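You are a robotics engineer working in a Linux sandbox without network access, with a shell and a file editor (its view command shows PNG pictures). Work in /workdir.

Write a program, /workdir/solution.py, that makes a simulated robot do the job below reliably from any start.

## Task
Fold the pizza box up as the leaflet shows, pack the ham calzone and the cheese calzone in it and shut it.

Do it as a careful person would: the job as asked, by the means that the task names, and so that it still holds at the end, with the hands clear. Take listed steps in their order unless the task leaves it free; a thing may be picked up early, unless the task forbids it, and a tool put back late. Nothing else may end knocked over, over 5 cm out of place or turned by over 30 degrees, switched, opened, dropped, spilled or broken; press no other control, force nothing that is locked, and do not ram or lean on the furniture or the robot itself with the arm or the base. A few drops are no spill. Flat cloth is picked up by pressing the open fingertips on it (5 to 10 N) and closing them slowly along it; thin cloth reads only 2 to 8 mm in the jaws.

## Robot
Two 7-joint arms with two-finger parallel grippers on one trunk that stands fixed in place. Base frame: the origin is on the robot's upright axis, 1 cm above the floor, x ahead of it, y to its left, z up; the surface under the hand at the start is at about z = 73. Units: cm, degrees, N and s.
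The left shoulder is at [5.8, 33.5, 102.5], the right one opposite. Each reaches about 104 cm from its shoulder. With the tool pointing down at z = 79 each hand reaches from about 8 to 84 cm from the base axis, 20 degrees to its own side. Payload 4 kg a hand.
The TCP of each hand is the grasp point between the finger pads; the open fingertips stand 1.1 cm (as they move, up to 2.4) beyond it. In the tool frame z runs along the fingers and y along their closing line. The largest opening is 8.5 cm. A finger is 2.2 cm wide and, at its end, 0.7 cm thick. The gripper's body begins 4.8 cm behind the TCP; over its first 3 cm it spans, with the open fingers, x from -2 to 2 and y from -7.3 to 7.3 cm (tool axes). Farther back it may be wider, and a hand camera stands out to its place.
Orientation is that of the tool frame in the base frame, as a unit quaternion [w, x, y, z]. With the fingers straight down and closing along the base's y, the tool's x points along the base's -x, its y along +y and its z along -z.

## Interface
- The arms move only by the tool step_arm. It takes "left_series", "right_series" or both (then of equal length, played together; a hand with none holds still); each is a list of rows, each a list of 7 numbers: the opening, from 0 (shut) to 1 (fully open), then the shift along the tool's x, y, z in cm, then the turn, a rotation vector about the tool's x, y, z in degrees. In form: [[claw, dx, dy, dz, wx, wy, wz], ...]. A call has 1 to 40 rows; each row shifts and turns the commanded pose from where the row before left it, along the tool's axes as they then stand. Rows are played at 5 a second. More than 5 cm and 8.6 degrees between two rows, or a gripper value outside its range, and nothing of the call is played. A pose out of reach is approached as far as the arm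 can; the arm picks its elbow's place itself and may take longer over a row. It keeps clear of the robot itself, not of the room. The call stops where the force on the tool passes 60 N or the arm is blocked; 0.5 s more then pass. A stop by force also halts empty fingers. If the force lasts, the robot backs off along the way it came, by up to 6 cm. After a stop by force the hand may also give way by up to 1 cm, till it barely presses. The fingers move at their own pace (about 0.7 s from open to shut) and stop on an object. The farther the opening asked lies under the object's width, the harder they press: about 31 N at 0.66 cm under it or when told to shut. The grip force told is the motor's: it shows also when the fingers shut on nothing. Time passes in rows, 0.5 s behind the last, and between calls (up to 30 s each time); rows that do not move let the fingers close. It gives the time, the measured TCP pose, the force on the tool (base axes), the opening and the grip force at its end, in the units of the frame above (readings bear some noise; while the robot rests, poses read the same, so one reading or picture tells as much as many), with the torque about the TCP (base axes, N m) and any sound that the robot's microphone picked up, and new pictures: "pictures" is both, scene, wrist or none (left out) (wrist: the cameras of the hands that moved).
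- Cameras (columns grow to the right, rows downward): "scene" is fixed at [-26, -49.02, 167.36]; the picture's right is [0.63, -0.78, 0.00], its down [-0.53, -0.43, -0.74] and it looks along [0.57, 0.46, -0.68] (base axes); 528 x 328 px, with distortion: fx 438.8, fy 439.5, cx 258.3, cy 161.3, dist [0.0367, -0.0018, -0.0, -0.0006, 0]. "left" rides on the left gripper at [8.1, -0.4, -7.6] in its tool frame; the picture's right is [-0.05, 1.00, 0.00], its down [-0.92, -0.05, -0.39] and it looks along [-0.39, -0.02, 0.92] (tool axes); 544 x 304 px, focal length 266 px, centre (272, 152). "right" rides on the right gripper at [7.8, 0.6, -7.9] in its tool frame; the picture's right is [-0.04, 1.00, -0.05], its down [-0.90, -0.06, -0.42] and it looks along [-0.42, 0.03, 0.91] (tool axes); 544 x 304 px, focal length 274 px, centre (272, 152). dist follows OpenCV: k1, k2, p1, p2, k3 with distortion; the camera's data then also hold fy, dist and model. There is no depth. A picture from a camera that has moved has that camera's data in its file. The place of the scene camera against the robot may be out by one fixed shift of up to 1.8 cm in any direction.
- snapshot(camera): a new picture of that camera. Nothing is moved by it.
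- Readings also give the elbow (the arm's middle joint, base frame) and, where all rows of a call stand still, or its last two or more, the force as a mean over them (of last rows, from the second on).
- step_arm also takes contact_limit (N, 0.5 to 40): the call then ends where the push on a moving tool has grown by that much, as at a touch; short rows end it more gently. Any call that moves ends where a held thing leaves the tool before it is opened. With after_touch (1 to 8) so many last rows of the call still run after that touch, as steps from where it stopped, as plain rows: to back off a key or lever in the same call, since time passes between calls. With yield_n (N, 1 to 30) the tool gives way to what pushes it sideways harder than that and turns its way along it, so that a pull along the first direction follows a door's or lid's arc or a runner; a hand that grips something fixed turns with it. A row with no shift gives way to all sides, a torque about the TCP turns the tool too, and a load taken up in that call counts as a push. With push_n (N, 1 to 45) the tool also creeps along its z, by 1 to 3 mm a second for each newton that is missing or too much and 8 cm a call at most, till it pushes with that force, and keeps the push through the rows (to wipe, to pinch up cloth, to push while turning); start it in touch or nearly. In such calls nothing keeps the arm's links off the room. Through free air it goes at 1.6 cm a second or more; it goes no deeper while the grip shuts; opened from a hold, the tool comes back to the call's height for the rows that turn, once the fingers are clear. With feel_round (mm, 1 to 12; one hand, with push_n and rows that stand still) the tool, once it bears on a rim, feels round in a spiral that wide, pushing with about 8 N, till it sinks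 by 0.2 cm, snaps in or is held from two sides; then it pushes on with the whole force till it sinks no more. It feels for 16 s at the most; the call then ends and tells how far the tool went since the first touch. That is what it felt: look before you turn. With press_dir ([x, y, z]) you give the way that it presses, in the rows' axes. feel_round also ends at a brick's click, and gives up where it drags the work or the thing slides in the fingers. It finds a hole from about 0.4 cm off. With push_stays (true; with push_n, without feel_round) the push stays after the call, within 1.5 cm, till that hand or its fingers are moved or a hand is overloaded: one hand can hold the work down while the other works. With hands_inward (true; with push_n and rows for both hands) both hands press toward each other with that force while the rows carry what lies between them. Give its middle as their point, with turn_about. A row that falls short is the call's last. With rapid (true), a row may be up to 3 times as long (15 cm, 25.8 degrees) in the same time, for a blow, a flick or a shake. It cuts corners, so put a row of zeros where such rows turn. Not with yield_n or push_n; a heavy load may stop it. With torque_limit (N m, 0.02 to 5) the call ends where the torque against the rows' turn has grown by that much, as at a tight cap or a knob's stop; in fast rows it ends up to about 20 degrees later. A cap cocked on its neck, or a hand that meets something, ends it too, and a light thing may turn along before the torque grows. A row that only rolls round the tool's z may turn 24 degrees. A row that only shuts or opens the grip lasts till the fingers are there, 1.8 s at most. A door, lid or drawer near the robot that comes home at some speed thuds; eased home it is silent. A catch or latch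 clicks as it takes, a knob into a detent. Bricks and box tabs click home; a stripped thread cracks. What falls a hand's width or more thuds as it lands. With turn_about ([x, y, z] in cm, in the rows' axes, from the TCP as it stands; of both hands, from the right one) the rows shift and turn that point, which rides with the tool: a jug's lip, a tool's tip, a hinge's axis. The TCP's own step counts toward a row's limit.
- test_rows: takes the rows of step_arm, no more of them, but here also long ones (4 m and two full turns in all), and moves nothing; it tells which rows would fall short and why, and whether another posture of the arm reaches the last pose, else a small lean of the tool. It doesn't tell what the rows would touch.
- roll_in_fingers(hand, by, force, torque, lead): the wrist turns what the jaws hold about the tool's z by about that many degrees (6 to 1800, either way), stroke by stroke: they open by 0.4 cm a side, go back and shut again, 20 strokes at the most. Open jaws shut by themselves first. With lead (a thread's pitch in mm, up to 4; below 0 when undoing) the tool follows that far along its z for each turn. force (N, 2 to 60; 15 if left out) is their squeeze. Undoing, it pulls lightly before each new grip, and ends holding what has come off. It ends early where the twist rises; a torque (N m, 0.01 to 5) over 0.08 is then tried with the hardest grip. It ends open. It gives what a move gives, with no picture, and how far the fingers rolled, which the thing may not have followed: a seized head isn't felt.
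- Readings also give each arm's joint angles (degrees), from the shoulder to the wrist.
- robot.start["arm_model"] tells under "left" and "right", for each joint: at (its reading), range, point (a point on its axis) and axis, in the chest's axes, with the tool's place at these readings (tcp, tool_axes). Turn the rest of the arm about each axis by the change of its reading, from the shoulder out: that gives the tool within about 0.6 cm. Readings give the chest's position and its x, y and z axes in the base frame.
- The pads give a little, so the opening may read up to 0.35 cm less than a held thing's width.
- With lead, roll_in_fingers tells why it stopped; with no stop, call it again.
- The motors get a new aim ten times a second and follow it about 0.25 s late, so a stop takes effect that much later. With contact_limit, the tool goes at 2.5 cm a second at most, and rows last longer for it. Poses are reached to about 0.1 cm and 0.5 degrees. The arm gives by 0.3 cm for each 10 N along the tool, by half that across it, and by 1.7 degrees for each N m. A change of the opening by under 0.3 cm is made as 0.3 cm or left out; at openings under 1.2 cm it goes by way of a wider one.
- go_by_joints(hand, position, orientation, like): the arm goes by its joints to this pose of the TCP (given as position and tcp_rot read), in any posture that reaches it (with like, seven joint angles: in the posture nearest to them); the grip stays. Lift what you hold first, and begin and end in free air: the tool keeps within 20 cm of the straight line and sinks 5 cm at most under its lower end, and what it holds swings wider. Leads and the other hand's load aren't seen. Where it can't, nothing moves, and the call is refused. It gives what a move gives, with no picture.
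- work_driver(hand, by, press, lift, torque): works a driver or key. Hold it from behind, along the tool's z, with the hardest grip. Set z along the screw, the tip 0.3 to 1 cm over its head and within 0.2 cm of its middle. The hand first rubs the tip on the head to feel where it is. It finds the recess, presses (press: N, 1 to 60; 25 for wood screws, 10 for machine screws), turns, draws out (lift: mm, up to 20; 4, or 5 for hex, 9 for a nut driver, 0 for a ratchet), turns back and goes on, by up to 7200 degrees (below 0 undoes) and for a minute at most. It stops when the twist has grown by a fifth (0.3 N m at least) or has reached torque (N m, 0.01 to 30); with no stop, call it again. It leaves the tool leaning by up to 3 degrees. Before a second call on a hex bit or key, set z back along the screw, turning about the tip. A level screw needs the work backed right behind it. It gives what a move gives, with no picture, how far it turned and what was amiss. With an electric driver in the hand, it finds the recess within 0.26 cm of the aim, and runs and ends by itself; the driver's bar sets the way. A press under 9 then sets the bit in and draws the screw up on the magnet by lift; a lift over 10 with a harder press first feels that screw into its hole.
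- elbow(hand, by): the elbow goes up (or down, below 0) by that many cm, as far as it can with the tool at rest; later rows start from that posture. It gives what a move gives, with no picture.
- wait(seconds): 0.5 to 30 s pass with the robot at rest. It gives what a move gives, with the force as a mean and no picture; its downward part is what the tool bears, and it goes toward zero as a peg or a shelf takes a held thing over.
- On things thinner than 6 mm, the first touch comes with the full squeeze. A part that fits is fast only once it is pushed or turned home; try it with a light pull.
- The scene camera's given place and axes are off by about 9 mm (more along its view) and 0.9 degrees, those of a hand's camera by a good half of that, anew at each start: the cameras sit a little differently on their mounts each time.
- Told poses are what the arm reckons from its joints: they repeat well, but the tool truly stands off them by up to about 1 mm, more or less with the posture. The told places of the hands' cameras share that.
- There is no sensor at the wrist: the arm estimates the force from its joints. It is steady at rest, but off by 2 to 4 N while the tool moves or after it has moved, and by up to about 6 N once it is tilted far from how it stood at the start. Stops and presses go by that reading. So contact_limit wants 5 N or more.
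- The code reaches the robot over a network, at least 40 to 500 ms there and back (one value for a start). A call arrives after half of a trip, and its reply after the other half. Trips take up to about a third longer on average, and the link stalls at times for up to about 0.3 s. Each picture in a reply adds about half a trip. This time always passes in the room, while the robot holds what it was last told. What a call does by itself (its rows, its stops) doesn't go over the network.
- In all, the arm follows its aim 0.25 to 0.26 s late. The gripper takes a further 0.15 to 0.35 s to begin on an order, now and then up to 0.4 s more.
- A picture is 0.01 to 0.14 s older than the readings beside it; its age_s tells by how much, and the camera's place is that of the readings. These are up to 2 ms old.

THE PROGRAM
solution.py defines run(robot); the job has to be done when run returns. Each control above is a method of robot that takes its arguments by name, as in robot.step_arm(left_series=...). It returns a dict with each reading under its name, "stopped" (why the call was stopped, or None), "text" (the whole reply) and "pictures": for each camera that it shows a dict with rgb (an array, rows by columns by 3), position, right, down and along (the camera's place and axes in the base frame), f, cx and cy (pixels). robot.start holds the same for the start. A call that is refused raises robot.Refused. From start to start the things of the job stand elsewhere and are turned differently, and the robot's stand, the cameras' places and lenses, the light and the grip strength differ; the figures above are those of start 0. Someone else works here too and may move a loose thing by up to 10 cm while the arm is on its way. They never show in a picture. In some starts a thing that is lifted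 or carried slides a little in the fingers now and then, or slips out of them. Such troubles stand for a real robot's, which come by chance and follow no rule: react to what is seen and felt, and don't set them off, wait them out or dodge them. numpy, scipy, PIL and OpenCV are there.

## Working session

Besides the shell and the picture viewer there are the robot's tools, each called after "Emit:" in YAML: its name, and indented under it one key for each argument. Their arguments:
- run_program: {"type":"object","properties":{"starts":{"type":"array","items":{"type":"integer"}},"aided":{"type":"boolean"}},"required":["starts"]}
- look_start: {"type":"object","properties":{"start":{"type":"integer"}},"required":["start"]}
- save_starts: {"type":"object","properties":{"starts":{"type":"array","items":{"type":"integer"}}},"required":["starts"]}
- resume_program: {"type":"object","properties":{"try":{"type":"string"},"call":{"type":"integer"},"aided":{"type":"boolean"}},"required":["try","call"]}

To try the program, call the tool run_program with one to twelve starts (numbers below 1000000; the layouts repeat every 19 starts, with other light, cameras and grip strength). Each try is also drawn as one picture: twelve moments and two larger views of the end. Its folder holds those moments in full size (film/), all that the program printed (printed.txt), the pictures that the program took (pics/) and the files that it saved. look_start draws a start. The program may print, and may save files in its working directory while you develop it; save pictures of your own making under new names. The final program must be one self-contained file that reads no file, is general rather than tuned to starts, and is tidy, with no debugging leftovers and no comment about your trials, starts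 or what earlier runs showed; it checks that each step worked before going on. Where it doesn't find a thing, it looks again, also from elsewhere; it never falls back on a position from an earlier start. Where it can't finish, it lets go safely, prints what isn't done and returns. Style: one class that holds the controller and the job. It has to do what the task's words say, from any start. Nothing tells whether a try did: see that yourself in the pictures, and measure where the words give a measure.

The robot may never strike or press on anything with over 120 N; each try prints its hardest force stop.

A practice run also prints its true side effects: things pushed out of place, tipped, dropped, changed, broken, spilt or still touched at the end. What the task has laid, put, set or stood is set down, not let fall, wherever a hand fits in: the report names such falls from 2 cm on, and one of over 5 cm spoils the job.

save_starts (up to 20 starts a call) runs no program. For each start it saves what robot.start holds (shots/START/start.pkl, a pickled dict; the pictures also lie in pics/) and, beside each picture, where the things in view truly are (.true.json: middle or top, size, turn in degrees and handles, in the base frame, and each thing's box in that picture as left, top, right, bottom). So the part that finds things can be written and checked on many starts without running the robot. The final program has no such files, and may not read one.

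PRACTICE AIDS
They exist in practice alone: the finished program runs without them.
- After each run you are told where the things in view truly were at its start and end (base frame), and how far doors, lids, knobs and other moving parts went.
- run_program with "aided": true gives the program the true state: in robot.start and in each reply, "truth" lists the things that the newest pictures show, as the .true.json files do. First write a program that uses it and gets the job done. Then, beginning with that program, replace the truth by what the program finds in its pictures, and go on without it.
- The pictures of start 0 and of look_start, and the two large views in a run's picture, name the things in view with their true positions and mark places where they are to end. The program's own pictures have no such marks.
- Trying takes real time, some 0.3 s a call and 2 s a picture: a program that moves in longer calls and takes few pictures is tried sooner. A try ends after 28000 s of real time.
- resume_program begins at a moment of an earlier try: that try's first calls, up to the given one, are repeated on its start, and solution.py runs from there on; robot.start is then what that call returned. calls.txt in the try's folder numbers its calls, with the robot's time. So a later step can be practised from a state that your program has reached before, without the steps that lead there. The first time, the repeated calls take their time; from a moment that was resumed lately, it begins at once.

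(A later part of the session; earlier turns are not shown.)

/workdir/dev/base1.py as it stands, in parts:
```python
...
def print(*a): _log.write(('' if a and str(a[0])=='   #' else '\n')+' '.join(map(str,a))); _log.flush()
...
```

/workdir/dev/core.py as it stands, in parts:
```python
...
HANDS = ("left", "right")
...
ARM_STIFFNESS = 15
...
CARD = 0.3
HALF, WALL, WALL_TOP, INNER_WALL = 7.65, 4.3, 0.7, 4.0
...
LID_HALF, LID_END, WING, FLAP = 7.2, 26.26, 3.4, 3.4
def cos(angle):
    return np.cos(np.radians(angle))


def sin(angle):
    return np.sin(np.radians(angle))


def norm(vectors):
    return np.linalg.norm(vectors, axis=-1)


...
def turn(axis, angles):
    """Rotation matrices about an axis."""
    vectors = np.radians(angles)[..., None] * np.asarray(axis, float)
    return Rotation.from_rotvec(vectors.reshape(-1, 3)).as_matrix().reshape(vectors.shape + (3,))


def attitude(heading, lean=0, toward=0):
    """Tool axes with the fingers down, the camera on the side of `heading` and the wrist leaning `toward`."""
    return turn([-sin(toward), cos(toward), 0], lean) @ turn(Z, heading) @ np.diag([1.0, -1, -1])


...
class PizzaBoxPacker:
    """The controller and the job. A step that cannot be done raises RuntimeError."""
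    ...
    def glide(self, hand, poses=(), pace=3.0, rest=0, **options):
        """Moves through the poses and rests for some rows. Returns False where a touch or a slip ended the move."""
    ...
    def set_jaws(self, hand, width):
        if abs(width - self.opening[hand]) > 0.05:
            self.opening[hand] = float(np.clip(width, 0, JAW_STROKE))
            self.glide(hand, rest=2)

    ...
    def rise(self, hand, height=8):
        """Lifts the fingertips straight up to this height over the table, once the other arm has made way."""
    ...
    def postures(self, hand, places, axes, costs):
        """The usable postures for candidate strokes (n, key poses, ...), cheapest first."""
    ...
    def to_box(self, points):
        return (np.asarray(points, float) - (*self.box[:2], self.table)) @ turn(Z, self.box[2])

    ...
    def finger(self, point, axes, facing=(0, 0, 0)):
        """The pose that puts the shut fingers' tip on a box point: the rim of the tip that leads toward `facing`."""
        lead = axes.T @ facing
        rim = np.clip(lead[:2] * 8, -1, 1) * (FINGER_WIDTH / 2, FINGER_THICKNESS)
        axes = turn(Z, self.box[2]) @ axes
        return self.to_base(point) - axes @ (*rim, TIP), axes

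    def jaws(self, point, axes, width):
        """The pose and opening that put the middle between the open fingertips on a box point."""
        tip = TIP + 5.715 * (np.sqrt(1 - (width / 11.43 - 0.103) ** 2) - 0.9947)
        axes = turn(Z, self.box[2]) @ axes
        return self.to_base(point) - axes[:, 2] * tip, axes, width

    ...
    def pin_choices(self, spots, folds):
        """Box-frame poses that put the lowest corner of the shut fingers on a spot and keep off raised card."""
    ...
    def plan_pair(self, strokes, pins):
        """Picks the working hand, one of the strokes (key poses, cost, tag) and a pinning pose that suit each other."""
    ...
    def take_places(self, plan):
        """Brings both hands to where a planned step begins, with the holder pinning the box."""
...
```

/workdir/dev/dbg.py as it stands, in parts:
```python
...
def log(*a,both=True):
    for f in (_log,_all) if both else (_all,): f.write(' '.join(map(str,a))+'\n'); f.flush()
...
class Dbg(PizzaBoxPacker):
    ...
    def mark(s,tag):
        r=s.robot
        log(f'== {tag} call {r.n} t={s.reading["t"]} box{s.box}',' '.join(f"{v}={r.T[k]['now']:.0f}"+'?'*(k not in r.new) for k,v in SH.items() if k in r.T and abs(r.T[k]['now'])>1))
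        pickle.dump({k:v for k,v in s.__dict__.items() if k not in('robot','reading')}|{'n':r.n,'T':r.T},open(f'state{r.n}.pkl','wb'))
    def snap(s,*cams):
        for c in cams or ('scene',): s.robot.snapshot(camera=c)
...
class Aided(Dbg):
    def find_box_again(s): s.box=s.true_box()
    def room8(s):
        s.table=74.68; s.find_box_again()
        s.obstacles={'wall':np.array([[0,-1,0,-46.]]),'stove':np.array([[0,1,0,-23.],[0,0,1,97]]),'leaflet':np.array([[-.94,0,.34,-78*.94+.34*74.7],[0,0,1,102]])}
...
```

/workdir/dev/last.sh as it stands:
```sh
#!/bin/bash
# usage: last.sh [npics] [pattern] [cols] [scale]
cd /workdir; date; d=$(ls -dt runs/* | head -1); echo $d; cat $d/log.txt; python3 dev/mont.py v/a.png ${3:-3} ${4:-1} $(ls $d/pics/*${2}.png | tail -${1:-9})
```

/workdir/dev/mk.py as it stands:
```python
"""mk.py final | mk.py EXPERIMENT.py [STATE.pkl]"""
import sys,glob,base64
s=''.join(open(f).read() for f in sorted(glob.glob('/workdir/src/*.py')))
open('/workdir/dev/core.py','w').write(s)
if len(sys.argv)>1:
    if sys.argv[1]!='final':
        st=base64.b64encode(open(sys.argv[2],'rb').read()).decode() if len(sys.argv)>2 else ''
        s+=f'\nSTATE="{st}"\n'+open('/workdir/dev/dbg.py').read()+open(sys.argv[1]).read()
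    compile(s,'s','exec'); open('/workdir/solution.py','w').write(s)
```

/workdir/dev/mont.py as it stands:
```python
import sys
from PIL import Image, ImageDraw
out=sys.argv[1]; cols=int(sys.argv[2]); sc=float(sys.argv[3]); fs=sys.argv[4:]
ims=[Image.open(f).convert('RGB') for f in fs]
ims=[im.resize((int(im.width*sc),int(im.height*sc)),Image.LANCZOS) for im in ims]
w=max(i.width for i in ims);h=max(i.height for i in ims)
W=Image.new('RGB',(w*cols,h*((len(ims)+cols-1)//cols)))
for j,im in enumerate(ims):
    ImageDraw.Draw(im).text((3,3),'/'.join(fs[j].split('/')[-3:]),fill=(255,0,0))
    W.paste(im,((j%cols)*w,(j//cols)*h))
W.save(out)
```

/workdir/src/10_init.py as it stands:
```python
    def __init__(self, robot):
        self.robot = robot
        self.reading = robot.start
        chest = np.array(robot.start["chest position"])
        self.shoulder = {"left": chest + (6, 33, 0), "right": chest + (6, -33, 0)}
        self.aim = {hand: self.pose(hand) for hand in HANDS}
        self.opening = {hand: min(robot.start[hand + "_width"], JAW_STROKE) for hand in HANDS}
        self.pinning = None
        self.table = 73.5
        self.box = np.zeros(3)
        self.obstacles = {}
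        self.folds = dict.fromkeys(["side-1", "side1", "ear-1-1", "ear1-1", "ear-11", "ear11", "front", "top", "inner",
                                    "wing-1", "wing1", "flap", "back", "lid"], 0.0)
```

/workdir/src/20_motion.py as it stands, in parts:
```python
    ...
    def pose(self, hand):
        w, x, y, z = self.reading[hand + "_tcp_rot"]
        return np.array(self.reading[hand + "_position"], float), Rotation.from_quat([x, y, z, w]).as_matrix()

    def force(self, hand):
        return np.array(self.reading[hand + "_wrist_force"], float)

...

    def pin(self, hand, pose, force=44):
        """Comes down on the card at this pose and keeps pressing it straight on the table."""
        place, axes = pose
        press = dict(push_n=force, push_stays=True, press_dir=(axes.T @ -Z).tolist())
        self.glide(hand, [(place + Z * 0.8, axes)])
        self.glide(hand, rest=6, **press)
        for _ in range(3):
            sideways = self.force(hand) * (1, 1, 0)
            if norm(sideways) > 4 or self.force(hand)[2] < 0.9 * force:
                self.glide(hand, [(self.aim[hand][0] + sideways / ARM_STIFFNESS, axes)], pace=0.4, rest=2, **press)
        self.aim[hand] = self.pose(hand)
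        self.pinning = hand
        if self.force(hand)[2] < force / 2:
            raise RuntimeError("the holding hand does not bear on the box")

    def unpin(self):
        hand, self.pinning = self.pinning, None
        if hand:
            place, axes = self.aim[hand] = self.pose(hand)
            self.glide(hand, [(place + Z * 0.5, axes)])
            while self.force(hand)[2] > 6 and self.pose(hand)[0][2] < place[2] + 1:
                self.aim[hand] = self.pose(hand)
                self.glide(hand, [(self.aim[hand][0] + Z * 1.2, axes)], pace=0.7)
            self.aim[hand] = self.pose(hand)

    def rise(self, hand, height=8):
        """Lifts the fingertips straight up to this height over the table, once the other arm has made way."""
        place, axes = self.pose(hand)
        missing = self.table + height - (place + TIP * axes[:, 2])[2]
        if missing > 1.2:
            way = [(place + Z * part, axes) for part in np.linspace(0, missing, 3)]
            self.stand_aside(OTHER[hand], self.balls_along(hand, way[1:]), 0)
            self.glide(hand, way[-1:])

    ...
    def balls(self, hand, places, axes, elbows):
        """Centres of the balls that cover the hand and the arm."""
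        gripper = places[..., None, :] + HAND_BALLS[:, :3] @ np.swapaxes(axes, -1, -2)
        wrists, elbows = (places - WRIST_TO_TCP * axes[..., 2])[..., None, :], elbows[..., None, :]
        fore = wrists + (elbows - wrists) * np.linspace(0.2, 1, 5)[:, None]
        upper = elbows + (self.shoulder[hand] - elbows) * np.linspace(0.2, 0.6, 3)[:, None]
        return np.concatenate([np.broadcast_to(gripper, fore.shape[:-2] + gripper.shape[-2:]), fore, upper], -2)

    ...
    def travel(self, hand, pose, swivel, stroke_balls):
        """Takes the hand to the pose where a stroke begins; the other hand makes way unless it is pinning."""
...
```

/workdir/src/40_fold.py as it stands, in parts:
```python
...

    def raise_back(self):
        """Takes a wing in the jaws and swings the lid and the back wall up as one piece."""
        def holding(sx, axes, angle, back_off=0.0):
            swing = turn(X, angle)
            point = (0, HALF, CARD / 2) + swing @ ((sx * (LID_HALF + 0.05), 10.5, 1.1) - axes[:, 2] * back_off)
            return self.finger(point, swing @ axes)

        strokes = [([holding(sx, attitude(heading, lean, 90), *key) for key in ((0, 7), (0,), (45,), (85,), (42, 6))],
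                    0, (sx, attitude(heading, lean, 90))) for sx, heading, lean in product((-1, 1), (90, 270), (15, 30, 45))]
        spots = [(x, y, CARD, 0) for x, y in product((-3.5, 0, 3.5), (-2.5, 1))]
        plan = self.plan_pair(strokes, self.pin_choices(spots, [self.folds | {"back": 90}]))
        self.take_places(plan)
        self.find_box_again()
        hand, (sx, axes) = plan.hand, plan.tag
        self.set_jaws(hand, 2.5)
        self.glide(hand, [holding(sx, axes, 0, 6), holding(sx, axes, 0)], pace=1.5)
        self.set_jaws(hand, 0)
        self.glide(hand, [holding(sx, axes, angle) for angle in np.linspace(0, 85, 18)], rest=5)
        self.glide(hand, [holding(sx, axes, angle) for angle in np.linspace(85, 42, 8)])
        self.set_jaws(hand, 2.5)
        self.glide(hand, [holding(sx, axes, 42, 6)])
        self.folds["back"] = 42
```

View /workdir/start0/pics/000_scene.png

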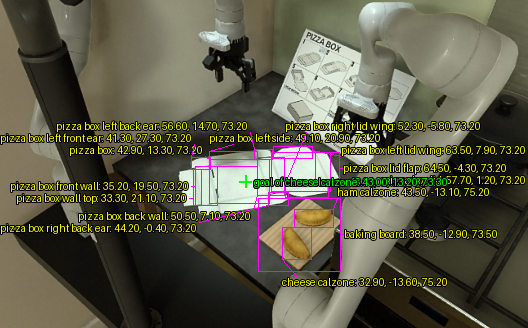

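```bash
cd /workdir && python3 -c "
import cv2
a=cv2.imread('runs/038_start8/pics/229_scene.png'); print(a.shape)
cv2.imwrite('v/a.png',cv2.resize(a[100:328,120:420],None,fx=3.5,fy=3.5,interpolation=cv2.INTER_CUBIC))"; cat dev/feas.py; ls v
```

```text
(328, 528, 3)
import sys,pickle,time; sys.path.insert(0,'/workdir/dev')
from core import *
st=pickle.load(open('/workdir/shots/8/start.pkl','rb'))
s=PizzaBoxPacker(SimpleNamespace(start=st))
for h in HANDS: q,sw=s.posture(h); print(q.round(1),st[h+'_joint angles'],sw,s.place_arm(h,q)[0],st[h+'_position'])
def room(wall):
    s.obstacles={'wall':np.array([[0,-1,0,-wall]]),'stove':np.array([[0,1,0,wall-70],[0,0,1,97]])}
F=dict(s.folds)
def edge(hinge,out,L,offs=(0,)):
    a=np.cross(out,Z)
    return lambda:[([s.finger(np.r_[hinge,0]+a*o+out*u+Z*z,attitude(hd),-out) for u,z in((L+1,8),(L+1,0),(-2.7,2.3))],abs(o)/4,(hd,o)) for hd in (0,90,180,270) for o in offs]
def keys(P,hds=(0,90,180,270)): return lambda:[([s.finger(p,attitude(hd)) for p in P],0,hd) for hd in hds]
S={}
def add(n,st,spots,**f):
    old=dict(F); F.update(f); S[n]=(st,s.pin_choices(spots,[F]))
for sx in(-1,1): add(f'S{sx}',edge((sx*HALF,0),sx*X,WALL),[(-sx*x,y,.3,abs(y)/4) for x,y in((4.5,0),(4.5,3.5),(4.5,-3.5),(2.5,0))],**{f'side{sx}':75})
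for sx,sy in product((1,-1),(1,-1)): add(f'E{sx}{sy}',keys([(sx*10.8,sy*10.5,8),(sx*10.8,sy*10.5,1.2),(sx*4.6,sy*8.5,1.2),(sx*5,sy*5,1.2)]),[(-sx*x,-sy*y,.3,0) for x,y in((4.5,0),(4,4),(0,4),(4,-3),(-3,4))],**{f'ear{sx}{sy}':82})
add('F',keys([(0,-18.7,8),(0,-18.7,0),(0,-8.5,8.5),(0,-4.5,3)]),[(x,y,.3,abs(x)/8) for x,y in((0,4.5),(4,4),(-4,4),(0,2))],front=90,top=90,inner=90,**{'side1':90,'side-1':90})
for sx in(-1,1): add(f'W{sx}',edge((sx*LID_HALF,20),sx*X,WING),[(-sx*x,20+y,.3,abs(y)/4) for x,y in((4.5,0),(4.5,3.5),(4.5,-3.5),(2.5,0))],**{f'wing{sx}':90})
add('FL',edge((0,LID_END),Y,FLAP),[(x,15,.3,abs(x)/4) for x in(-3.5,0,3.5)],flap=90)
add('B',keys([(0,28.5,8),(0,28.5,0),(0,20,14),(0,8,17.5)]),[(x,y,.3,0) for x in(-3.5,0,3.5) for y in(-3.5,0)])
if __name__=='__main__':
  print(' '*14,' '.join(f'{n:>5}' for n in S))
  for (x,y,wall) in((41,14,47),(54,14,50),(54,24,58),(52,34,65)):
    room(wall)
    for yaw in(-120,-90,-60,-30,0,30):
        s.box=np.array([x,y,yaw]); t=time.time(); P=[s.plan_pair(a(),b) for a,b in S.values()]
        print(f'{x} {y} {wall} {yaw:4}',' '.join(f'{p.hand[0]}{p.cost:4.1f}' if p.cost<99 else '    -' for p in P),f'{time.time()-t:.1f}s')
a.png
leaflet.png
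s0.png
scenes0.png
scenes1.png
```

View /workdir/v/a.png

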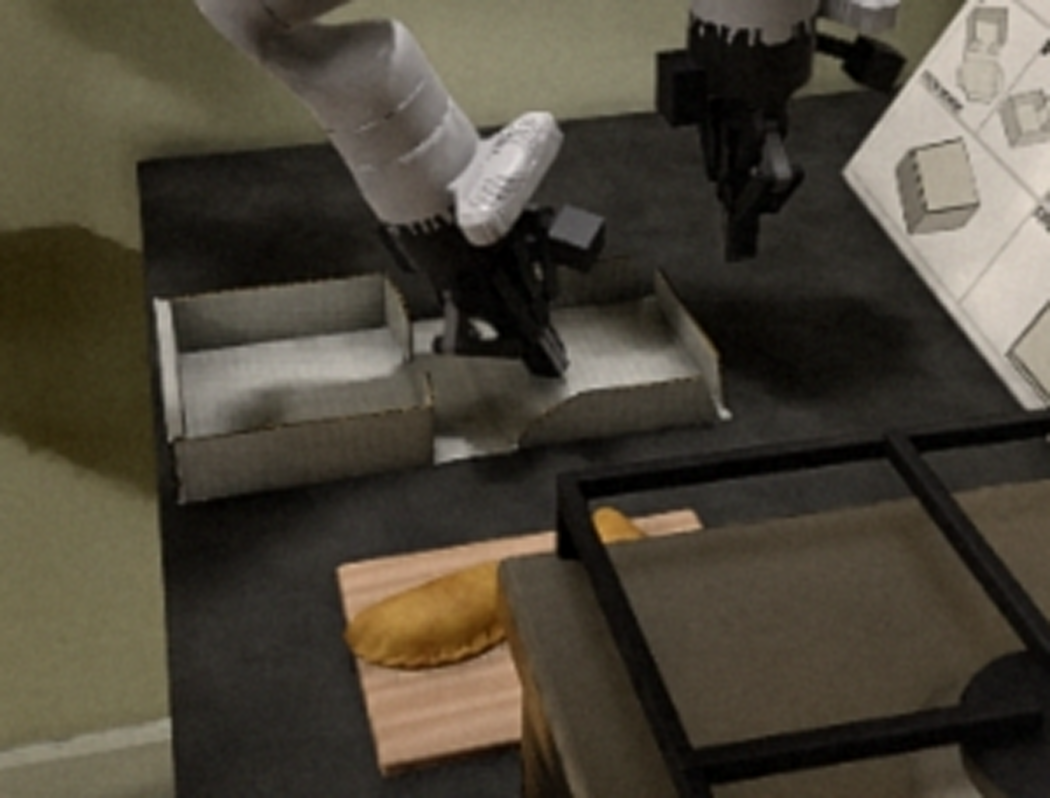

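```bash
cd /workdir && tail -5 runs/038_start8/all.txt; cat > /tmp/t.py <<'E'
import sys,pickle,time; sys.path.insert(0,'/workdir/dev')
from core import *
st=pickle.load(open('/workdir/shots/8/start.pkl','rb'))
self=s=PizzaBoxPacker(SimpleNamespace(start=st))
d=pickle.load(open('runs/038_start8/state190.pkl','rb')); d.pop('n'); d.pop('T'); s.__dict__.update(d)
def holding(sx, axes, angle, back_off=0.0):
    swing = turn(X, angle)
    point = (0, HALF, CARD / 2) + swing @ ((sx * (LID_HALF + 0.05), 10.5, 1.1) - axes[:, 2] * back_off)
    return self.finger(point, swing @ axes)
for top in (45,55,65,75,85):
    strokes = [([holding(sx, attitude(heading, lean, 90), *key) for key in ((0, 7), (0,), (top/2,), (top,), (top/2, 6))],
                0, (sx, heading, lean)) for sx, heading, lean in product((-1, 1), (90, 270), (15, 30, 45,55))]
    spots = [(x, y, CARD, 0) for x, y in product((-3.5, 0, 3.5), (-2.5, 1))]
    places = np.array([[place for place, _ in poses] for poses, _, _ in strokes])
    axes = np.array([[axes for _, axes in poses] for poses, _, _ in strokes])
    for h in HANDS:
        w=s.postures(h,places,axes,[0]*len(strokes)); print(h,sorted(set(strokes[i][2] for i in w.index)))
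    plan = self.plan_pair(strokes, self.pin_choices(spots, [self.folds | {"back": top}]))
    print(top,plan.cost,getattr(plan,'hand',0),getattr(plan,'tag',0))
E
python3 /tmp/t.py
```

```text
    ~~~~~~~~~~~~~~~~^^^^^^
  File "solution.py", line 466, in take_places
    raise RuntimeError("the hands cannot both reach the box")
RuntimeError: the hands cannot both reach the box

left [(-1, 90, 15), (-1, 270, 15), (1, 90, 15), (1, 270, 15)]
right []
45 2.0898641176321613 left (1, 270, 15)
left [(1, 90, 15)]
right []
55 inf 0 0
left []
right []
65 inf 0 0
left []
right []
75 inf 0 0
left []
right []
85 inf 0 0
```

```bash
cd /workdir && python3 - <<'E'
s=open('src/40_fold.py').read()
s=s[:s.index('    def raise_back')]+'''    def raise_back(self):
        """Takes a wing in the jaws and swings the lid and the back wall up as one piece."""
        def holding(sx, axes, angle, back_off=0.0):
            point = (0, HALF, CARD / 2) + turn(X, angle) @ (sx * (LID_HALF + 0.05), 11, 1.1)
            axes = turn(X, min(angle, 40)) @ axes
            return self.finger(point - axes[:, 2] * back_off, axes)

        strokes = [([holding(sx, attitude(heading, lean, 90), *key) for key in ((0, 7), (0,), (55,), (30, 6))],
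                    0, (sx, attitude(heading, lean, 90))) for sx, heading, lean in product((-1, 1), (90, 270), (10, 20))]
        spots = [(x, y, CARD, 0) for x, y in product((-3.5, 0, 3.5), (-2.5, 1))]
        plan = self.plan_pair(strokes, self.pin_choices(spots, [self.folds | {"back": 90}]))
        self.take_places(plan)
        self.find_box_again()
        hand, (sx, axes) = plan.hand, plan.tag
        self.set_jaws(hand, 2.5)
        self.glide(hand, [holding(sx, axes, 0, 6), holding(sx, axes, 0)], pace=1.5)
        self.set_jaws(hand, 0)
        self.glide(hand, [holding(sx, axes, angle) for angle in np.linspace(0, 40, 9)], rest=2)
        self.glide(hand, [holding(sx, axes, angle) for angle in np.linspace(40, 55, 4)], rest=5, pictures="scene")
        self.glide(hand, [holding(sx, axes, angle) for angle in np.linspace(55, 27, 6)])
        self.set_jaws(hand, 2.5)
        self.glide(hand, [holding(sx, axes, 27, 6)])
        self.folds["back"] = 25
        return hand
'''
open('src/40_fold.py','w').write(s)
E
cat > /tmp/e.py <<'E'
def main(robot):
    s=Aided(robot); s.room8(); s.robot.loud=True
    h=s.raise_back(); s.snap('scene'); s.mark('back')
    def E(a,hd,under,out=0):
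        return s.finger((0,HALF+18.75*cos(a)+.15*sin(a)+out,18.6*sin(a)-under),attitude(hd),-Y)
    strokes=[([E(20,hd,-8,1.5),E(20,hd,4,1.5),E(60,hd,3),E(100,hd,2)],0,hd) for hd in (90,270)]
    spots = [(x, y, CARD, 0) for x, y in product((-3.5, 0, 3.5), (-2.5, 1))]
    s.robot.loud=False
    plan=s.plan_pair(strokes,s.pin_choices(spots, [s.folds | {"back": 90}])); s.rise(h,14); s.take_places(plan); s.snap(); s.find_box_again(); s.h,s.hd=h,hd=plan.hand,plan.tag; s.mark('ready'); s.robot.loud=True
    s.glide(h,[E(20,hd,4.5,1.5)]); s.glide(h,[E(a,hd,np.interp(a,(20,60,90),(4.5,2,2))) for a in range(20,61,5)],pace=1,pictures='scene')
    s.glide(h,[E(a,hd,2) for a in range(65,106,5)],pace=1,rest=5,pictures='scene'); s.mark('up')
    s.glide(h,[E(a,hd,2) for a in range(100,30,-5)],pace=1.5,pictures='scene'); s.mark('rest')
E
python3 dev/mk.py /tmp/e.py runs/038_start8/state190.pkl
```

```text
(no output)
```

Emit:
resume_program:
  try: "038_start8"
  call: 190
  aided: true

```text
start 8: the program ran to its end; ended at 471 s after 36 calls; force stops 0; side effects: pizza box is still touched; picture: runs/039_start8/film.png
truly, at the start (base frame, cm): pizza box middle [40.5, 12.3, 74.8], turned -89.0 degrees; ham calzone middle [53.9, -9.2, 77.0], turned 110.0 degrees; pizza box inside top [40.7, 12.3, 75.0], turned -89.0 degrees; cheese calzone middle [43.9, -10.2, 77.0], turned -165.0 degrees; baking board middle [49.1, -10.7, 75.2], turned -89.0 degrees; pizza box left back ear middle [50.2, 22.2, 74.8], turned to 0.0 degrees (shut 90.0, open 0.0); pizza box back wall middle [50.4, 12.4, 74.8], turned to -0.0 degrees (shut 90.0, open 0.0); pizza box left lid wing middle [59.8, 21.4, 74.8], turned to 0.0 degrees (shut 90.0, open 0.0); pizza box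 left side middle [40.4, 22.1, 74.8], turned to 0.0 degrees (shut 90.0, open 0.0); pizza box lid middle [59.7, 12.6, 74.8], turned to -0.0 degrees (shut 90.0, open 0.0); pizza box right back ear middle [50.4, 2.7, 74.8], turned to 0.0 degrees (shut 90.0, open 0.0); pizza box right lid wing middle [60.1, 3.7, 74.8], turned to 0.0 degrees (shut 90.0, open 0.0); pizza box lid flap middle [68.5, 12.7, 74.8], turned to 0.0 degrees (shut 90.0, open 0.0); pizza box right side middle [40.7, 2.5, 74.8], turned to 0.0 degrees (shut 90.0, open 0.0); pizza box left front ear middle [30.4, 22.0, 74.8], turned to -0.0 degrees (shut 90.0, open 0.0); pizza box front wall middle [30.7, 12.2, 74.8], turned to -0.0 degrees (shut 90.0, open 0.0)
truly, at the end (base frame, cm): pizza box middle [37.4, 11.0, 74.8], turned -89.0 degrees; ham calzone middle [53.9, -9.2, 77.0], turned 110.0 degrees; pizza box inside top [37.5, 11.0, 75.0], turned -89.0 degrees; cheese calzone middle [43.9, -10.2, 77.0], turned -165.0 degrees; pizza box right side middle [37.5, 3.3, 77.0], turned to 89.2 degrees (shut 90.0, open 0.0); pizza box lid flap middle [56.6, 11.4, 89.1], turned to 97.9 degrees (shut 90.0, open 0.0); pizza box inner wall middle [30.4, 10.9, 77.0], turned to 87.3 degrees (shut 90.0, open 0.0); pizza box wall top middle [30.0, 10.9, 79.1], turned to 91.8 degrees (shut 90.0, open 0.0); pizza box front wall middle [29.7, 10.9, 77.0], turned to 89.3 degrees (shut 90.0, open 0.0); pizza box lid middle [53.1, 11.3, 82.9], turned to 6.4 degrees (shut 90.0, open 0.0); pizza box right back ear middle [45.0, 5.9, 77.0], turned to 84.9 degrees (shut 90.0, open 0.0); pizza box left side middle [37.2, 18.7, 77.0], turned to 89.2 degrees (shut 90.0, open 0.0); pizza box back wall middle [46.7, 11.2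, 76.2], turned to 40.9 degrees (shut 90.0, open 0.0); pizza box left lid wing middle [52.0, 18.6, 84.2], turned to 88.3 degrees (shut 90.0, open 0.0); pizza box right lid wing middle [52.3, 4.1, 84.2], turned to 87.3 degrees (shut 90.0, open 0.0); pizza box left back ear middle [44.8, 16.4, 77.0], turned to 84.9 degrees (shut 90.0, open 0.0)
truly, parts that move: pizza box left back ear turns from 90 (shut) to 0 (open) degrees: 0 at the start, 0 to 90.1 on the way, 84.9 at the end; pizza box back wall turns from 90 (shut) to 0 (open) degrees: -0 at the start, -0.1 to 90.6 on the way, 40.9 at the end; pizza box left lid wing turns from 90 (shut) to 0 (open) degrees: 0 at the start, 0 to 89.9 on the way, 88.3 at the end; pizza box left side turns from 90 (shut) to 0 (open) degrees: 0 at the start, 0 to 89.8 on the way, 89.2 at the end; pizza box lid turns from 90 (shut) to 0 (open) degrees: -0 at the start, -11.7 to 20.6 on the way, 6.4 at the end; pizza box right back ear turns from 90 (shut) to 0 (open) degrees: 0 at the start, 0 to 90.1 on the way, 84.9 at the end; pizza box right lid wing turns from 90 (shut) to 0 (open) degrees: 0 at the start, 0 to 87.3 on the way, 87.3 at the end; pizza box lid flap turns from 90 (shut) to 0 (open) degrees: 0 at the start, 0 to 172 on the way, 97.9 at the end
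```

```bash
cd /workdir && dev/last.sh 6 scene
```

```text
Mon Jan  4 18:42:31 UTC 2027
runs/039_start8
191 step t=406.6 r[ 0.6 16.8  0.6] F[ 1  0 37]  # LS=90 RS=90 LBE=82 RBE=82 WT=93 IW=86 LW=88 RW=87 FL=98 piz[ 38.2  12.   74.8 -89.    0. ] ham[ 53.9  -9.2  77.  110.    0. ] che[  43.9  -10.2   77.  -165.     0. ] 
192 step t=407.6 r[ 0.6 16.8  0.6] F[-5  6 18]  #  
193 step t=408.6 r[ 1.  16.4  0.6] F[-3  4  6]  # piz[ 37.9  11.6  74.8 -89.    0. ] 
194 step t=409.6 r[ 1.4 16.1  1.2] F[-1  1 -2]  # piz[ 37.7  11.5  74.8 -89.    0. ] 
195 step t=410.8 r[ 1.4 16.1  8. ] F[ 0  1 -2]  #  
196 go_b t=413.0 r[ 3.5 -2.4  8.3] F[-1  1  0] gaps 5.8/5.8/9.1 8.2/8.2/9.1 # FW=89 
197 step t=414.2 r[ 3.5 -2.4  1.1] F[-1  0 -1]  #  
198 step t=416.0 r[ 3.5 -2.4  0.2] F[12 -9 44]  #  
199 step t=417.6 r[ 3.5 -2.4  0.2] F[ 0  0 44]  #  
200 go_b t=419.6 l[-7.3 21.1  7.8] F[ 1 -1  0] gaps 13.1/12.0/12.0 13.1/12.0/12.0 #  
201 step t=421.1 l[-7.8 21.5  7.8] F[ 1 -1  0] w2.48 g0  #  
202 step t=422.7 l[-7.3 18.6  1.2] F[1 1 2] w2.48 g0  #  
203 step t=424.3 l[-7.2 18.7  1.2] F[2 1 3] w0.28 g25  #  
204 step t=427.1 l[-7.2 15.5  8. ] F[ 1  1 -3] w0.28 g25  # LBE=84 RBE=84 BW=38 LID=2 
205 step t=429.5 l[-7.2 13.2  9.7] F[ 1  4 -5] w0.28 g25  # LBE=87 RBE=87 BW=60 LID=-12 
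206 step t=431.3 l[-7.3 16.7  6.2] F[ 0 -5  3] w0.28 g24  # LBE=82 RBE=82 BW=18 LID=15 LW=90 
207 step t=432.8 l[-7.3 16.9  6.1] F[1 0 0] w2.48 g0  # BW=21 LID=0 LW=88 
208 step t=433.8 l[-7.3 16.2 12.1] F[ 1  1 -1] w2.48 g0  #  
209 snap t=None  #  
== back call 209 t=433.8 box[ 37.7  11.5 -89.3] LS=89 RS=89 LFE=90? RFE=90? LBE=82 RBE=82 FW=89 WT=92 IW=87 BW=21 LW=88 RW=87 FL=98
== ready call 222 t=452.5 box[ 37.4  11.  -88.9] LS=89 RS=89 LFE=90? RFE=90? LBE=82 RBE=82 FW=89 WT=92 IW=87 BW=21 LW=88 RW=87 FL=98
223 step t=454.2 l[ 0.  27.9  1.9] F[ 0 -1  0]  #  
224 step t=459.1 l[-0.  18.3 14.1] F[1 1 0]  # LBE=86 RBE=86 BW=53 LID=9 
225 step t=464.4 l[-0.1  4.4 15.9] F[1 6 0]  # LBE=90 RBE=90 BW=91 LID=21 
== up call 225 t=464.4 box[ 37.4  11.  -88.9] LS=89? RS=89 LFE=90? RFE=90? LBE=90 RBE=90 FW=89 WT=92 IW=87 BW=91 LID=21 LW=88 RW=87 FL=98
226 step t=470.6 l[-0.  24.2  8.6] F[1 0 1]  # LBE=85 RBE=85 BW=41 LID=6 
== rest call 226 t=470.6 box[ 37.4  11.  -88.9] LS=89 RS=89 LFE=90? RFE=90? LBE=85 RBE=85 FW=89 WT=92 IW=87 BW=41 LID=6 LW=88 RW=87 FL=98
```

```bash
cd /workdir && python3 - <<'E'
s=open('src/20_motion.py').read()
a=s.index('    def pin(self'); b=s.index('    def rise(')
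s=s[:a]+'''    def pin(self, hand, pose, force=44):
        """Comes down on the card at this pose and keeps pressing it straight on the table."""
        place, axes = pose
        press = dict(push_n=force, push_stays=True, press_dir=(axes.T @ -Z).tolist())
        self.glide(hand, [(place + Z * 0.8, axes)])
        self.glide(hand, rest=6, **press)
        for _ in range(3):
            sideways = self.force(hand) * (1, 1, 0)
            if norm(sideways) > 4 or self.force(hand)[2] < 0.9 * force:
                self.glide(hand, [(self.aim[hand][0] + sideways / ARM_STIFFNESS, axes)], pace=0.4, rest=2, **press)
        self.relief = (place - self.aim[hand][0]) * (1, 1, 0) + Z * force / ARM_STIFFNESS
        self.aim[hand] = self.pose(hand)
        self.pinning = hand
        if self.force(hand)[2] < force / 2:
            raise RuntimeError("the holding hand does not bear on the box")

    def unpin(self):
        """Takes the holding hand's push back the way it was built up, so that the box is not dragged."""
        hand, self.pinning = self.pinning, None
        if hand:
            place, axes = self.aim[hand] = self.pose(hand)
            self.glide(hand, [(place + self.relief, axes), (place + self.relief + Z, axes)], pace=0.8)
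            self.aim[hand] = self.pose(hand)

'''+s[b:]
open('src/20_motion.py','w').write(s)
s=open('src/10_init.py').read().replace("        self.pinning = None\n","        self.pinning, self.relief = None, Z * 3\n")
open('src/10_init.py','w').write(s)
E
cat > /tmp/e.py <<'E'
def main(robot):
    s=Aided(robot); s.room8()
    s.unpin(); s.rise('right',16); s.rise('left',20)
    for name,sx in (('ham calzone',-1),('cheese calzone',1)):
        t=s.robot.T[name]; c=s.to_box([*t['centre'][:2],t['foot_top_z'][0]+.25]); yaw=t['yaw']-s.box[2]
        O=[(yaw+a,b) for a in (0,180) for b in (90,270)]
        K=[[s.jaws(c+Z*10,attitude(a),7)[:2],s.jaws(c,attitude(a),5)[:2]] for a,b in O]
        h='right'
        w=s.postures(h,np.array([[p[0] for p in k] for k in K]),np.array([[p[1] for p in k] for k in K]),[abs((a-b+180)%360-180)/90 for a,b in O])
        a,b=O[w.index[0]]; log(a,b)
        s.travel(h,K[w.index[0]][0],w.swivels[0],w.balls[0]); s.set_jaws(h,7); s.snap(h); s.robot.loud=True
        s.glide(h,[s.jaws(c,attitude(a),5)[:2]],pace=1.5); s.mark('down')
        for wd in np.arange(5.6,2,-.31):
            s.set_jaws(h,wd)
            if s.reading[h+'_finger_force']>2: break
        s.snap(h)
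        s.glide(h,[s.jaws(c+Z*8,attitude(a),5)[:2]],pace=1.5,pictures='wrist')
        g=np.array([sx*3,.2,.6])
        s.glide(h,[s.jaws(g+Z*9,attitude(b),5)[:2]],pictures='wrist')
        s.glide(h,[s.jaws(g,attitude(b),5)[:2]],pace=1)
        s.set_jaws(h,wd+.8); s.rise(h,12); s.snap(h); s.mark(name); s.robot.loud=False
E
python3 dev/mk.py /tmp/e.py runs/039_start8/state226.pkl
```

```text
(no output)
```

Emit:
resume_program:
  try: "039_start8"
  call: 226
  aided: true

```text
start 8: the program ran to its end; ended at 530 s after 38 calls; force stops 0; side effects: calzone broken; picture: runs/040_start8/film.png
truly, at the start (base frame, cm): pizza box middle [40.5, 12.3, 74.8], turned -89.0 degrees; ham calzone middle [53.9, -9.2, 77.0], turned 110.0 degrees; pizza box inside top [40.7, 12.3, 75.0], turned -89.0 degrees; cheese calzone middle [43.9, -10.2, 77.0], turned -165.0 degrees; baking board middle [49.1, -10.7, 75.2], turned -89.0 degrees; pizza box left back ear middle [50.2, 22.2, 74.8], turned to 0.0 degrees (shut 90.0, open 0.0); pizza box back wall middle [50.4, 12.4, 74.8], turned to -0.0 degrees (shut 90.0, open 0.0); pizza box left lid wing middle [59.8, 21.4, 74.8], turned to 0.0 degrees (shut 90.0, open 0.0); pizza box left side middle [40.4, 22.1, 74.8], turned to 0.0 degrees (shut 90.0, open 0.0); pizza box lid middle [59.7, 12.6, 74.8], turned to -0.0 degrees (shut 90.0, open 0.0); pizza box right back ear middle [50.4, 2.7, 74.8], turned to 0.0 degrees (shut 90.0, open 0.0); pizza box right lid wing middle [60.1, 3.7, 74.8], turned to 0.0 degrees (shut 90.0, open 0.0); pizza box lid flap middle [68.5, 12.7, 74.8], turned to 0.0 degrees (shut 90.0, open 0.0); pizza box right side middle [40.7, 2.5, 74.8], turned to 0.0 degrees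 (shut 90.0, open 0.0); pizza box left front ear middle [30.4, 22.0, 74.8], turned to -0.0 degrees (shut 90.0, open 0.0); pizza box front wall middle [30.7, 12.2, 74.8], turned to -0.0 degrees (shut 90.0, open 0.0)
truly, at the end (base frame, cm): pizza box middle [37.0, 10.3, 74.8], turned -89.0 degrees; ham calzone middle [37.4, 14.0, 76.2], turned -178.0 degrees; pizza box inside top [37.2, 10.3, 75.0], turned -89.0 degrees; cheese calzone middle [37.6, 8.0, 76.2], turned -178.0 degrees; pizza box lid flap middle [56.7, 10.8, 88.7], turned to 97.9 degrees (shut 90.0, open 0.0); pizza box wall top middle [29.7, 10.2, 79.1], turned to 91.8 degrees (shut 90.0, open 0.0); pizza box right side middle [37.2, 2.7, 77.0], turned to 89.2 degrees (shut 90.0, open 0.0); pizza box right back ear middle [44.7, 5.3, 77.0], turned to 84.6 degrees (shut 90.0, open 0.0); pizza box inner wall middle [30.0, 10.2, 77.0], turned to 87.3 degrees (shut 90.0, open 0.0); pizza box front wall middle [29.3, 10.2, 77.0], turned to 89.3 degrees (shut 90.0, open 0.0); pizza box left side middle [36.8, 18.0, 77.0], turned to 89.2 degrees (shut 90.0, open 0.0); pizza box back wall middle [46.3, 10.6, 76.2], turned to 39.2 degrees (shut 90.0, open 0.0); pizza box left back ear middle [44.4, 15.8, 77.0], turned to 84.7 degrees (shut 90.0, open 0.0); pizza box right lid wing middle [52.3, 3.4, 84.0], turned to 87.3 degrees (shut 90.0, open 0.0); pizza box lid middle [53.1, 10.7, 82.6], turned to 5.9 degrees (shut 90.0, open 0.0); pizza box left lid wing middle [51.9, 18.0, 84.0], turned to 88.2 degrees (shut 90.0, open 0.0)
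truly, parts that move: pizza box left back ear turns from 90 (shut) to 0 (open) degrees: 0 at the start, 0 to 90.1 on the way, 84.7 at the end; pizza box back wall turns from 90 (shut) to 0 (open) degrees: -0 at the start, -0.1 to 90.6 on the way, 39.2 at the end; pizza box left lid wing turns from 90 (shut) to 0 (open) degrees: 0 at the start, 0 to 89.9 on the way, 88.2 at the end; pizza box left side turns from 90 (shut) to 0 (open) degrees: 0 at the start, 0 to 89.7 on the way, 89.2 at the end; pizza box lid turns from 90 (shut) to 0 (open) degrees: -0 at the start, -11.7 to 20.6 on the way, 5.9 at the end; pizza box right back ear turns from 90 (shut) to 0 (open) degrees: 0 at the start, 0 to 84.9 on the way, 84.6 at the end; pizza box right lid wing turns from 90 (shut) to 0 (open) degrees: 0 at the start, 0 to 87.3 on the way, 87.3 at the end; pizza box lid flap turns from 90 (shut) to 0 (open) degrees: 0 at the start, 0 to 97.9 on the way, 97.9 at the end
```

```bash
cd /workdir && dev/last.sh 12 right
```

```text
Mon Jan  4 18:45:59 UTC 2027
runs/040_start8
378.8766972859246 90
233 step t=482.8 r[20.5 16.1  1.8] F[ 1  0 -1] w7.04 g0  #  
== down call 233 t=482.8 box[ 37.4  11.  -88.9] LS=89 RS=89 LFE=90? RFE=90? LBE=85 RBE=85 FW=89 WT=92 IW=87? BW=39 LID=6 LW=88 RW=87 FL=98
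234 step t=484.2 r[20.5 16.1  1.4] F[ 1  0 -1] w5.64 g0  #  
235 step t=485.2 r[20.5 16.1  1.3] F[ 1  0 -1] w5.24 g0  #  
236 step t=486.6 r[20.5 16.1  1.3] F[ 1  0 -1] w4.96 g0  #  
237 step t=488.1 r[20.5 16.1  1.3] F[ 1  0 -1] w4.68 g0  #  
238 step t=489.9 r[20.5 16.1  1.4] F[ 1  0 -1] w5.28 g1  #  {'stopped': 'stopped in row 2 (right hand): the held thing left the tool; the commanded pose is now the measured one'}
239 step t=491.6 r[20.6 16.1  1.2] F[ 1  0 -2] w4.28 g1  # ham[ 53.9  -9.2  77.  111.    2. ] {'stopped': 'stopped in row 2 (right hand): the held thing left the tool; the commanded pose is now the measured one'}
240 step t=493.6 r[20.6 16.1  1.2] F[ 1 -1 -1] w4.72 g0  #  
241 step t=495.3 r[20.6 16.1  1.2] F[ 1 -2  2] w3.6 g7  #  
242 snap t=None  #  
243 step t=497.1 r[20.6 16.1  9.1] F[ 0  1 -2] w3.6 g7  # ham[ 53.9  -9.1  84.8 111.    3. ] 
244 step t=499.8 r[-3.   0.2  9.3] F[-1  2 -2] w3.6 g6  # IW=87 ham[  37.5   14.1   85.1 -178.     3. ] 
245 step t=502.2 r[-3.   0.1  0.5] F[0 0 2] w3.6 g7  # ham[  37.4   14.1   76.2 -178.     3. ] 
246 step t=503.6 r[-3.   0.1  0.5] F[-1  1  0] w4.28 g0  #  
247 step t=504.9 r[-3.   0.1 12.1] F[ 0  0 -2] w4.28 g0  #  
248 snap t=None  # LFE=90 
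== ham calzone call 248 t=504.9 box[ 37.4  11.  -88.9] LS=89 RS=89 LFE=90 RFE=90? LBE=85 RBE=85 FW=89 WT=92 IW=87 BW=39 LID=6 LW=88 RW=87? FL=98
103.87669728592459 90
252 step t=511.9 r[21.4  6.1  1.7] F[ 0  1 -1] w6.96 g0  #  
== down call 252 t=511.9 box[ 37.4  11.  -88.9] LS=89? RS=89 LFE=90? RFE=90? LBE=85 RBE=85 FW=89 WT=92 IW=87 BW=39 LID=6 LW=88 RW=87 FL=98
253 step t=513.3 r[21.4  6.1  1.4] F[ 0  1 -1] w5.56 g0  #  
254 step t=514.8 r[21.4  6.1  1.3] F[ 0  1 -1] w5.28 g0  #  
255 step t=516.2 r[21.4  6.1  1.3] F[ 0  1 -1] w4.96 g0  #  
256 step t=517.7 r[21.4  6.1  1.2] F[0 1 0] w4.72 g1  #  
257 step t=519.6 r[21.4  6.1  1.2] F[ 0  1 -1] w4.48 g2  #  {'stopped': 'stopped in row 2 (right hand): the held thing left the tool; the commanded pose is now the measured one'}
258 snap t=None  #  
259 step t=521.5 r[21.3  6.1  9.3] F[-1  1 -1] w4.44 g1  # che[  43.9  -10.2   85.1 -164.     0. ] 
260 step t=523.5 r[2.9 0.2 9.5] F[ 0  1 -2] w4.44 g1  # che[  37.6    8.1   85.3 -178.     0. ] 
261 step t=525.9 r[3.  0.2 0.5] F[ 0  0 -2] w4.44 g1  # che[  37.6    8.1   76.2 -178.     0. ] 
262 step t=527.3 r[3.  0.2 0.7] F[ 0  0 -1] w5.12 g0  #  
263 step t=529.4 r[ 2.9  0.1 12.3] F[-1  1  0] w5.12 g0  #  
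264 snap t=None  #  
== cheese calzone call 264 t=529.4 box[ 37.4  11.  -88.9] LS=89 RS=89 LFE=90? RFE=90? LBE=85 RBE=85 FW=89 WT=92 IW=87 BW=39 LID=6 LW=88 RW=87 FL=98
```

View /workdir/v/a.png

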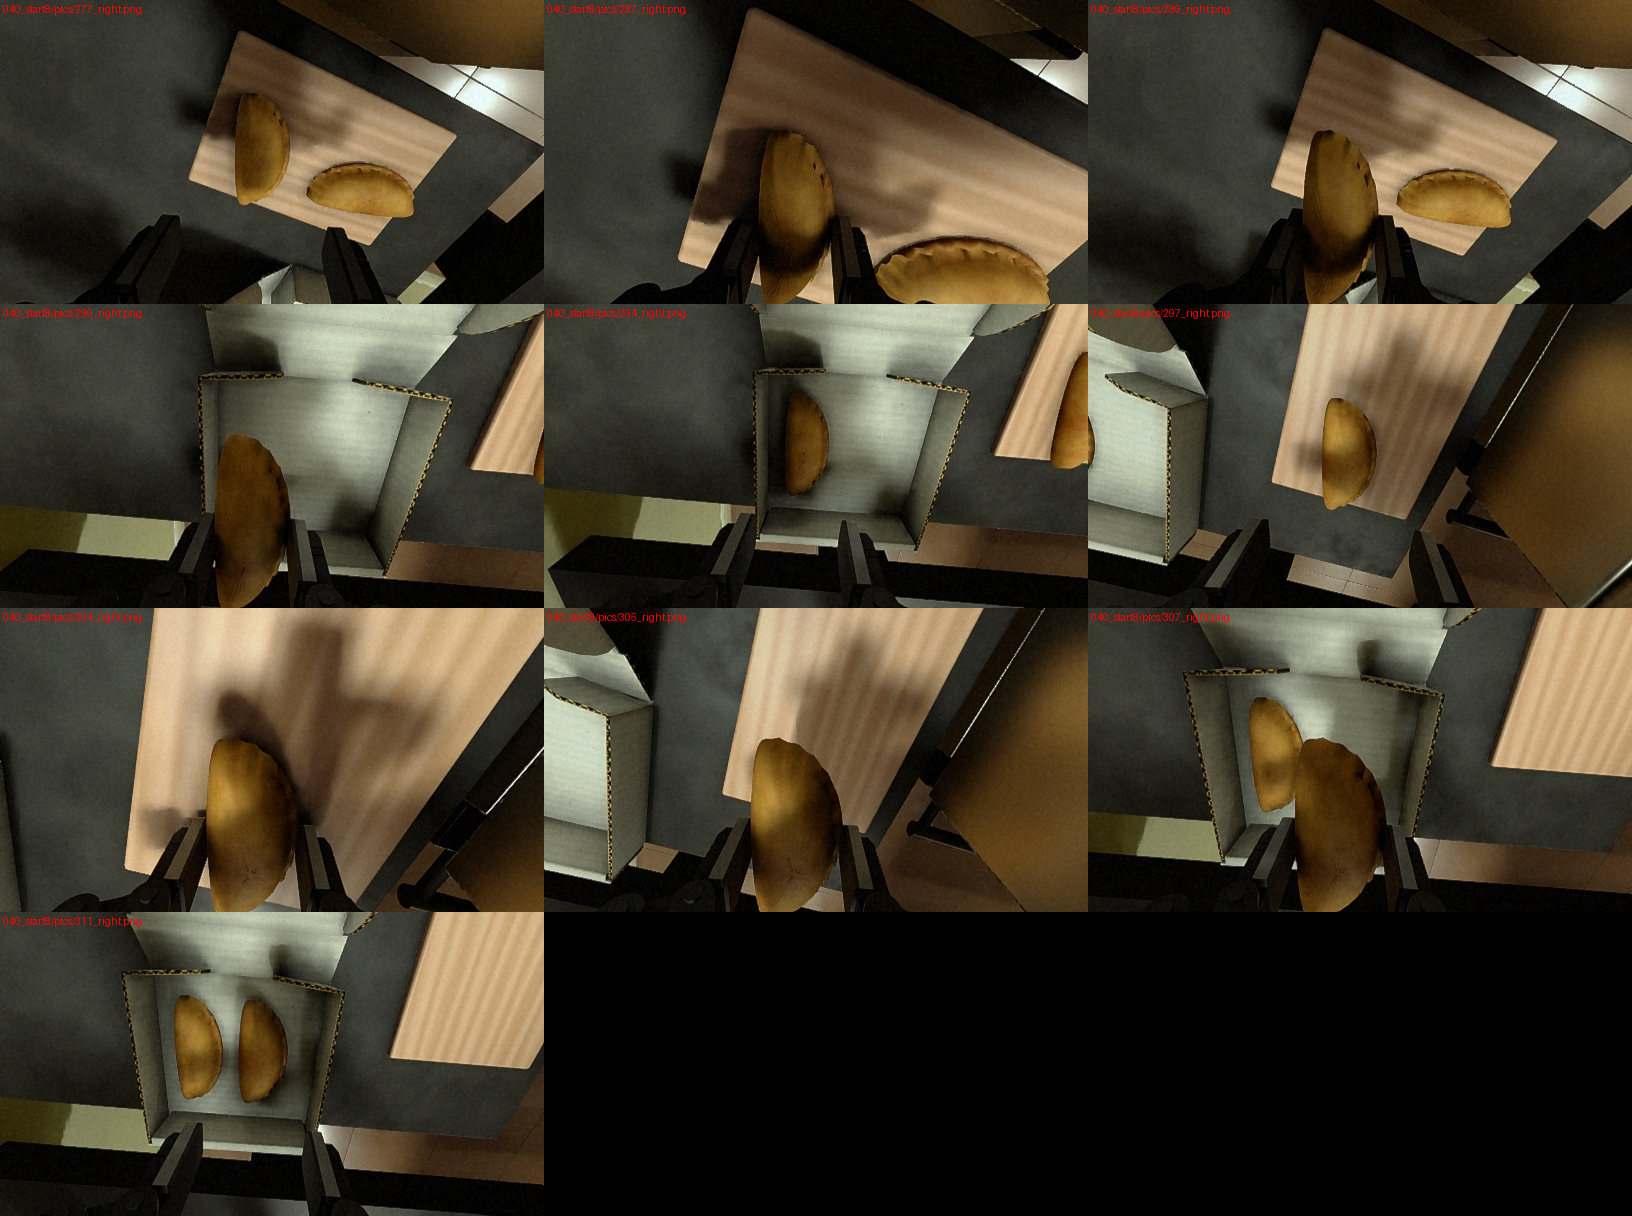

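```bash
cd /workdir && cat > /tmp/e.py <<'E'
def main(robot):
    s=Aided(robot); s.room8(); h='right'
    for name,sx in (('ham calzone',-1),('cheese calzone',1)):
        t=s.robot.T[name]; c=s.to_box([*t['centre'][:2],t['foot_top_z'][0]+.25]); yaw=t['yaw']-s.box[2]
        O=[(yaw+a,b) for a in (0,180) for b in (90,270)]
        K=[[s.jaws(c+Z*10,attitude(a),7)[:2],s.jaws(c,attitude(a),5)[:2]] for a,b in O]
        w=s.postures(h,np.array([[p[0] for p in k] for k in K]),np.array([[p[1] for p in k] for k in K]),[abs((a-b+180)%360-180)/90 for a,b in O])
        a,b=O[w.index[0]]
        if sx>0:
            s.travel(h,K[w.index[0]][0],w.swivels[0],w.balls[0]); s.set_jaws(h,7)
            s.glide(h,[s.jaws(c,attitude(a),5)[:2]],pace=1.5); s.mark('down')
        s.robot.loud=True
        for wd in ((5.2,4.55,4.15) if sx<0 else (4.2,)):
            s.set_jaws(h,wd); log(s.reading[h+'_finger_force']); s.glide(h,rest=3); log(s.reading[h+'_finger_force'])
        s.glide(h,[s.jaws(c+Z*8,attitude(a),5)[:2]],pace=1.5); log(s.reading[h+'_finger_force'])
        g=np.array([sx*2.9,.2,.6])
        s.glide(h,[s.jaws(g+Z*9,attitude(b),5)[:2]])
        s.glide(h,[s.jaws(g,attitude(b),5)[:2]],pace=1); log(s.reading[h+'_finger_force'])
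        s.set_jaws(h,5.1); s.rise(h,12); s.mark(name); s.robot.loud=False
E
python3 dev/mk.py /tmp/e.py runs/040_start8/state233.pkl; head -8 runs/040_start8/all.txt
```

```text
227 step t=472.4 r[ 3.8 -1.7  1.5] F[ 0  1 -2]  # LS=89 RS=89 LBE=85 RBE=85 FW=89 WT=92 BW=39 LID=6 LW=88 RW=87 FL=98 piz[ 37.   10.3  74.8 -88.    0. ] ham[ 53.9  -9.2  77.  110.    0. ] che[  43.9  -10.2   77.  -165.     0. ] 
228 step t=474.7 r[ 3.7 -1.7 16. ] F[0 1 0]  #  
229 step t=476.1 l[-0.  24.3 20. ] F[ 0  1 -1]  #  
378.8766972859246 90
230 go_b t=478.2 r[20.6 16.1 10.5] F[-1  0 -1] gaps 11.6/10.2/11.4 11.6/11.0/12.6 #  
231 step t=480.0 r[20.6 16.1 11.2] F[-1  0 -1] w7.04 g0  #  
232 snap t=None  #  
233 step t=482.8 r[20.5 16.1  1.8] F[ 1  0 -1] w7.04 g0  #  
```

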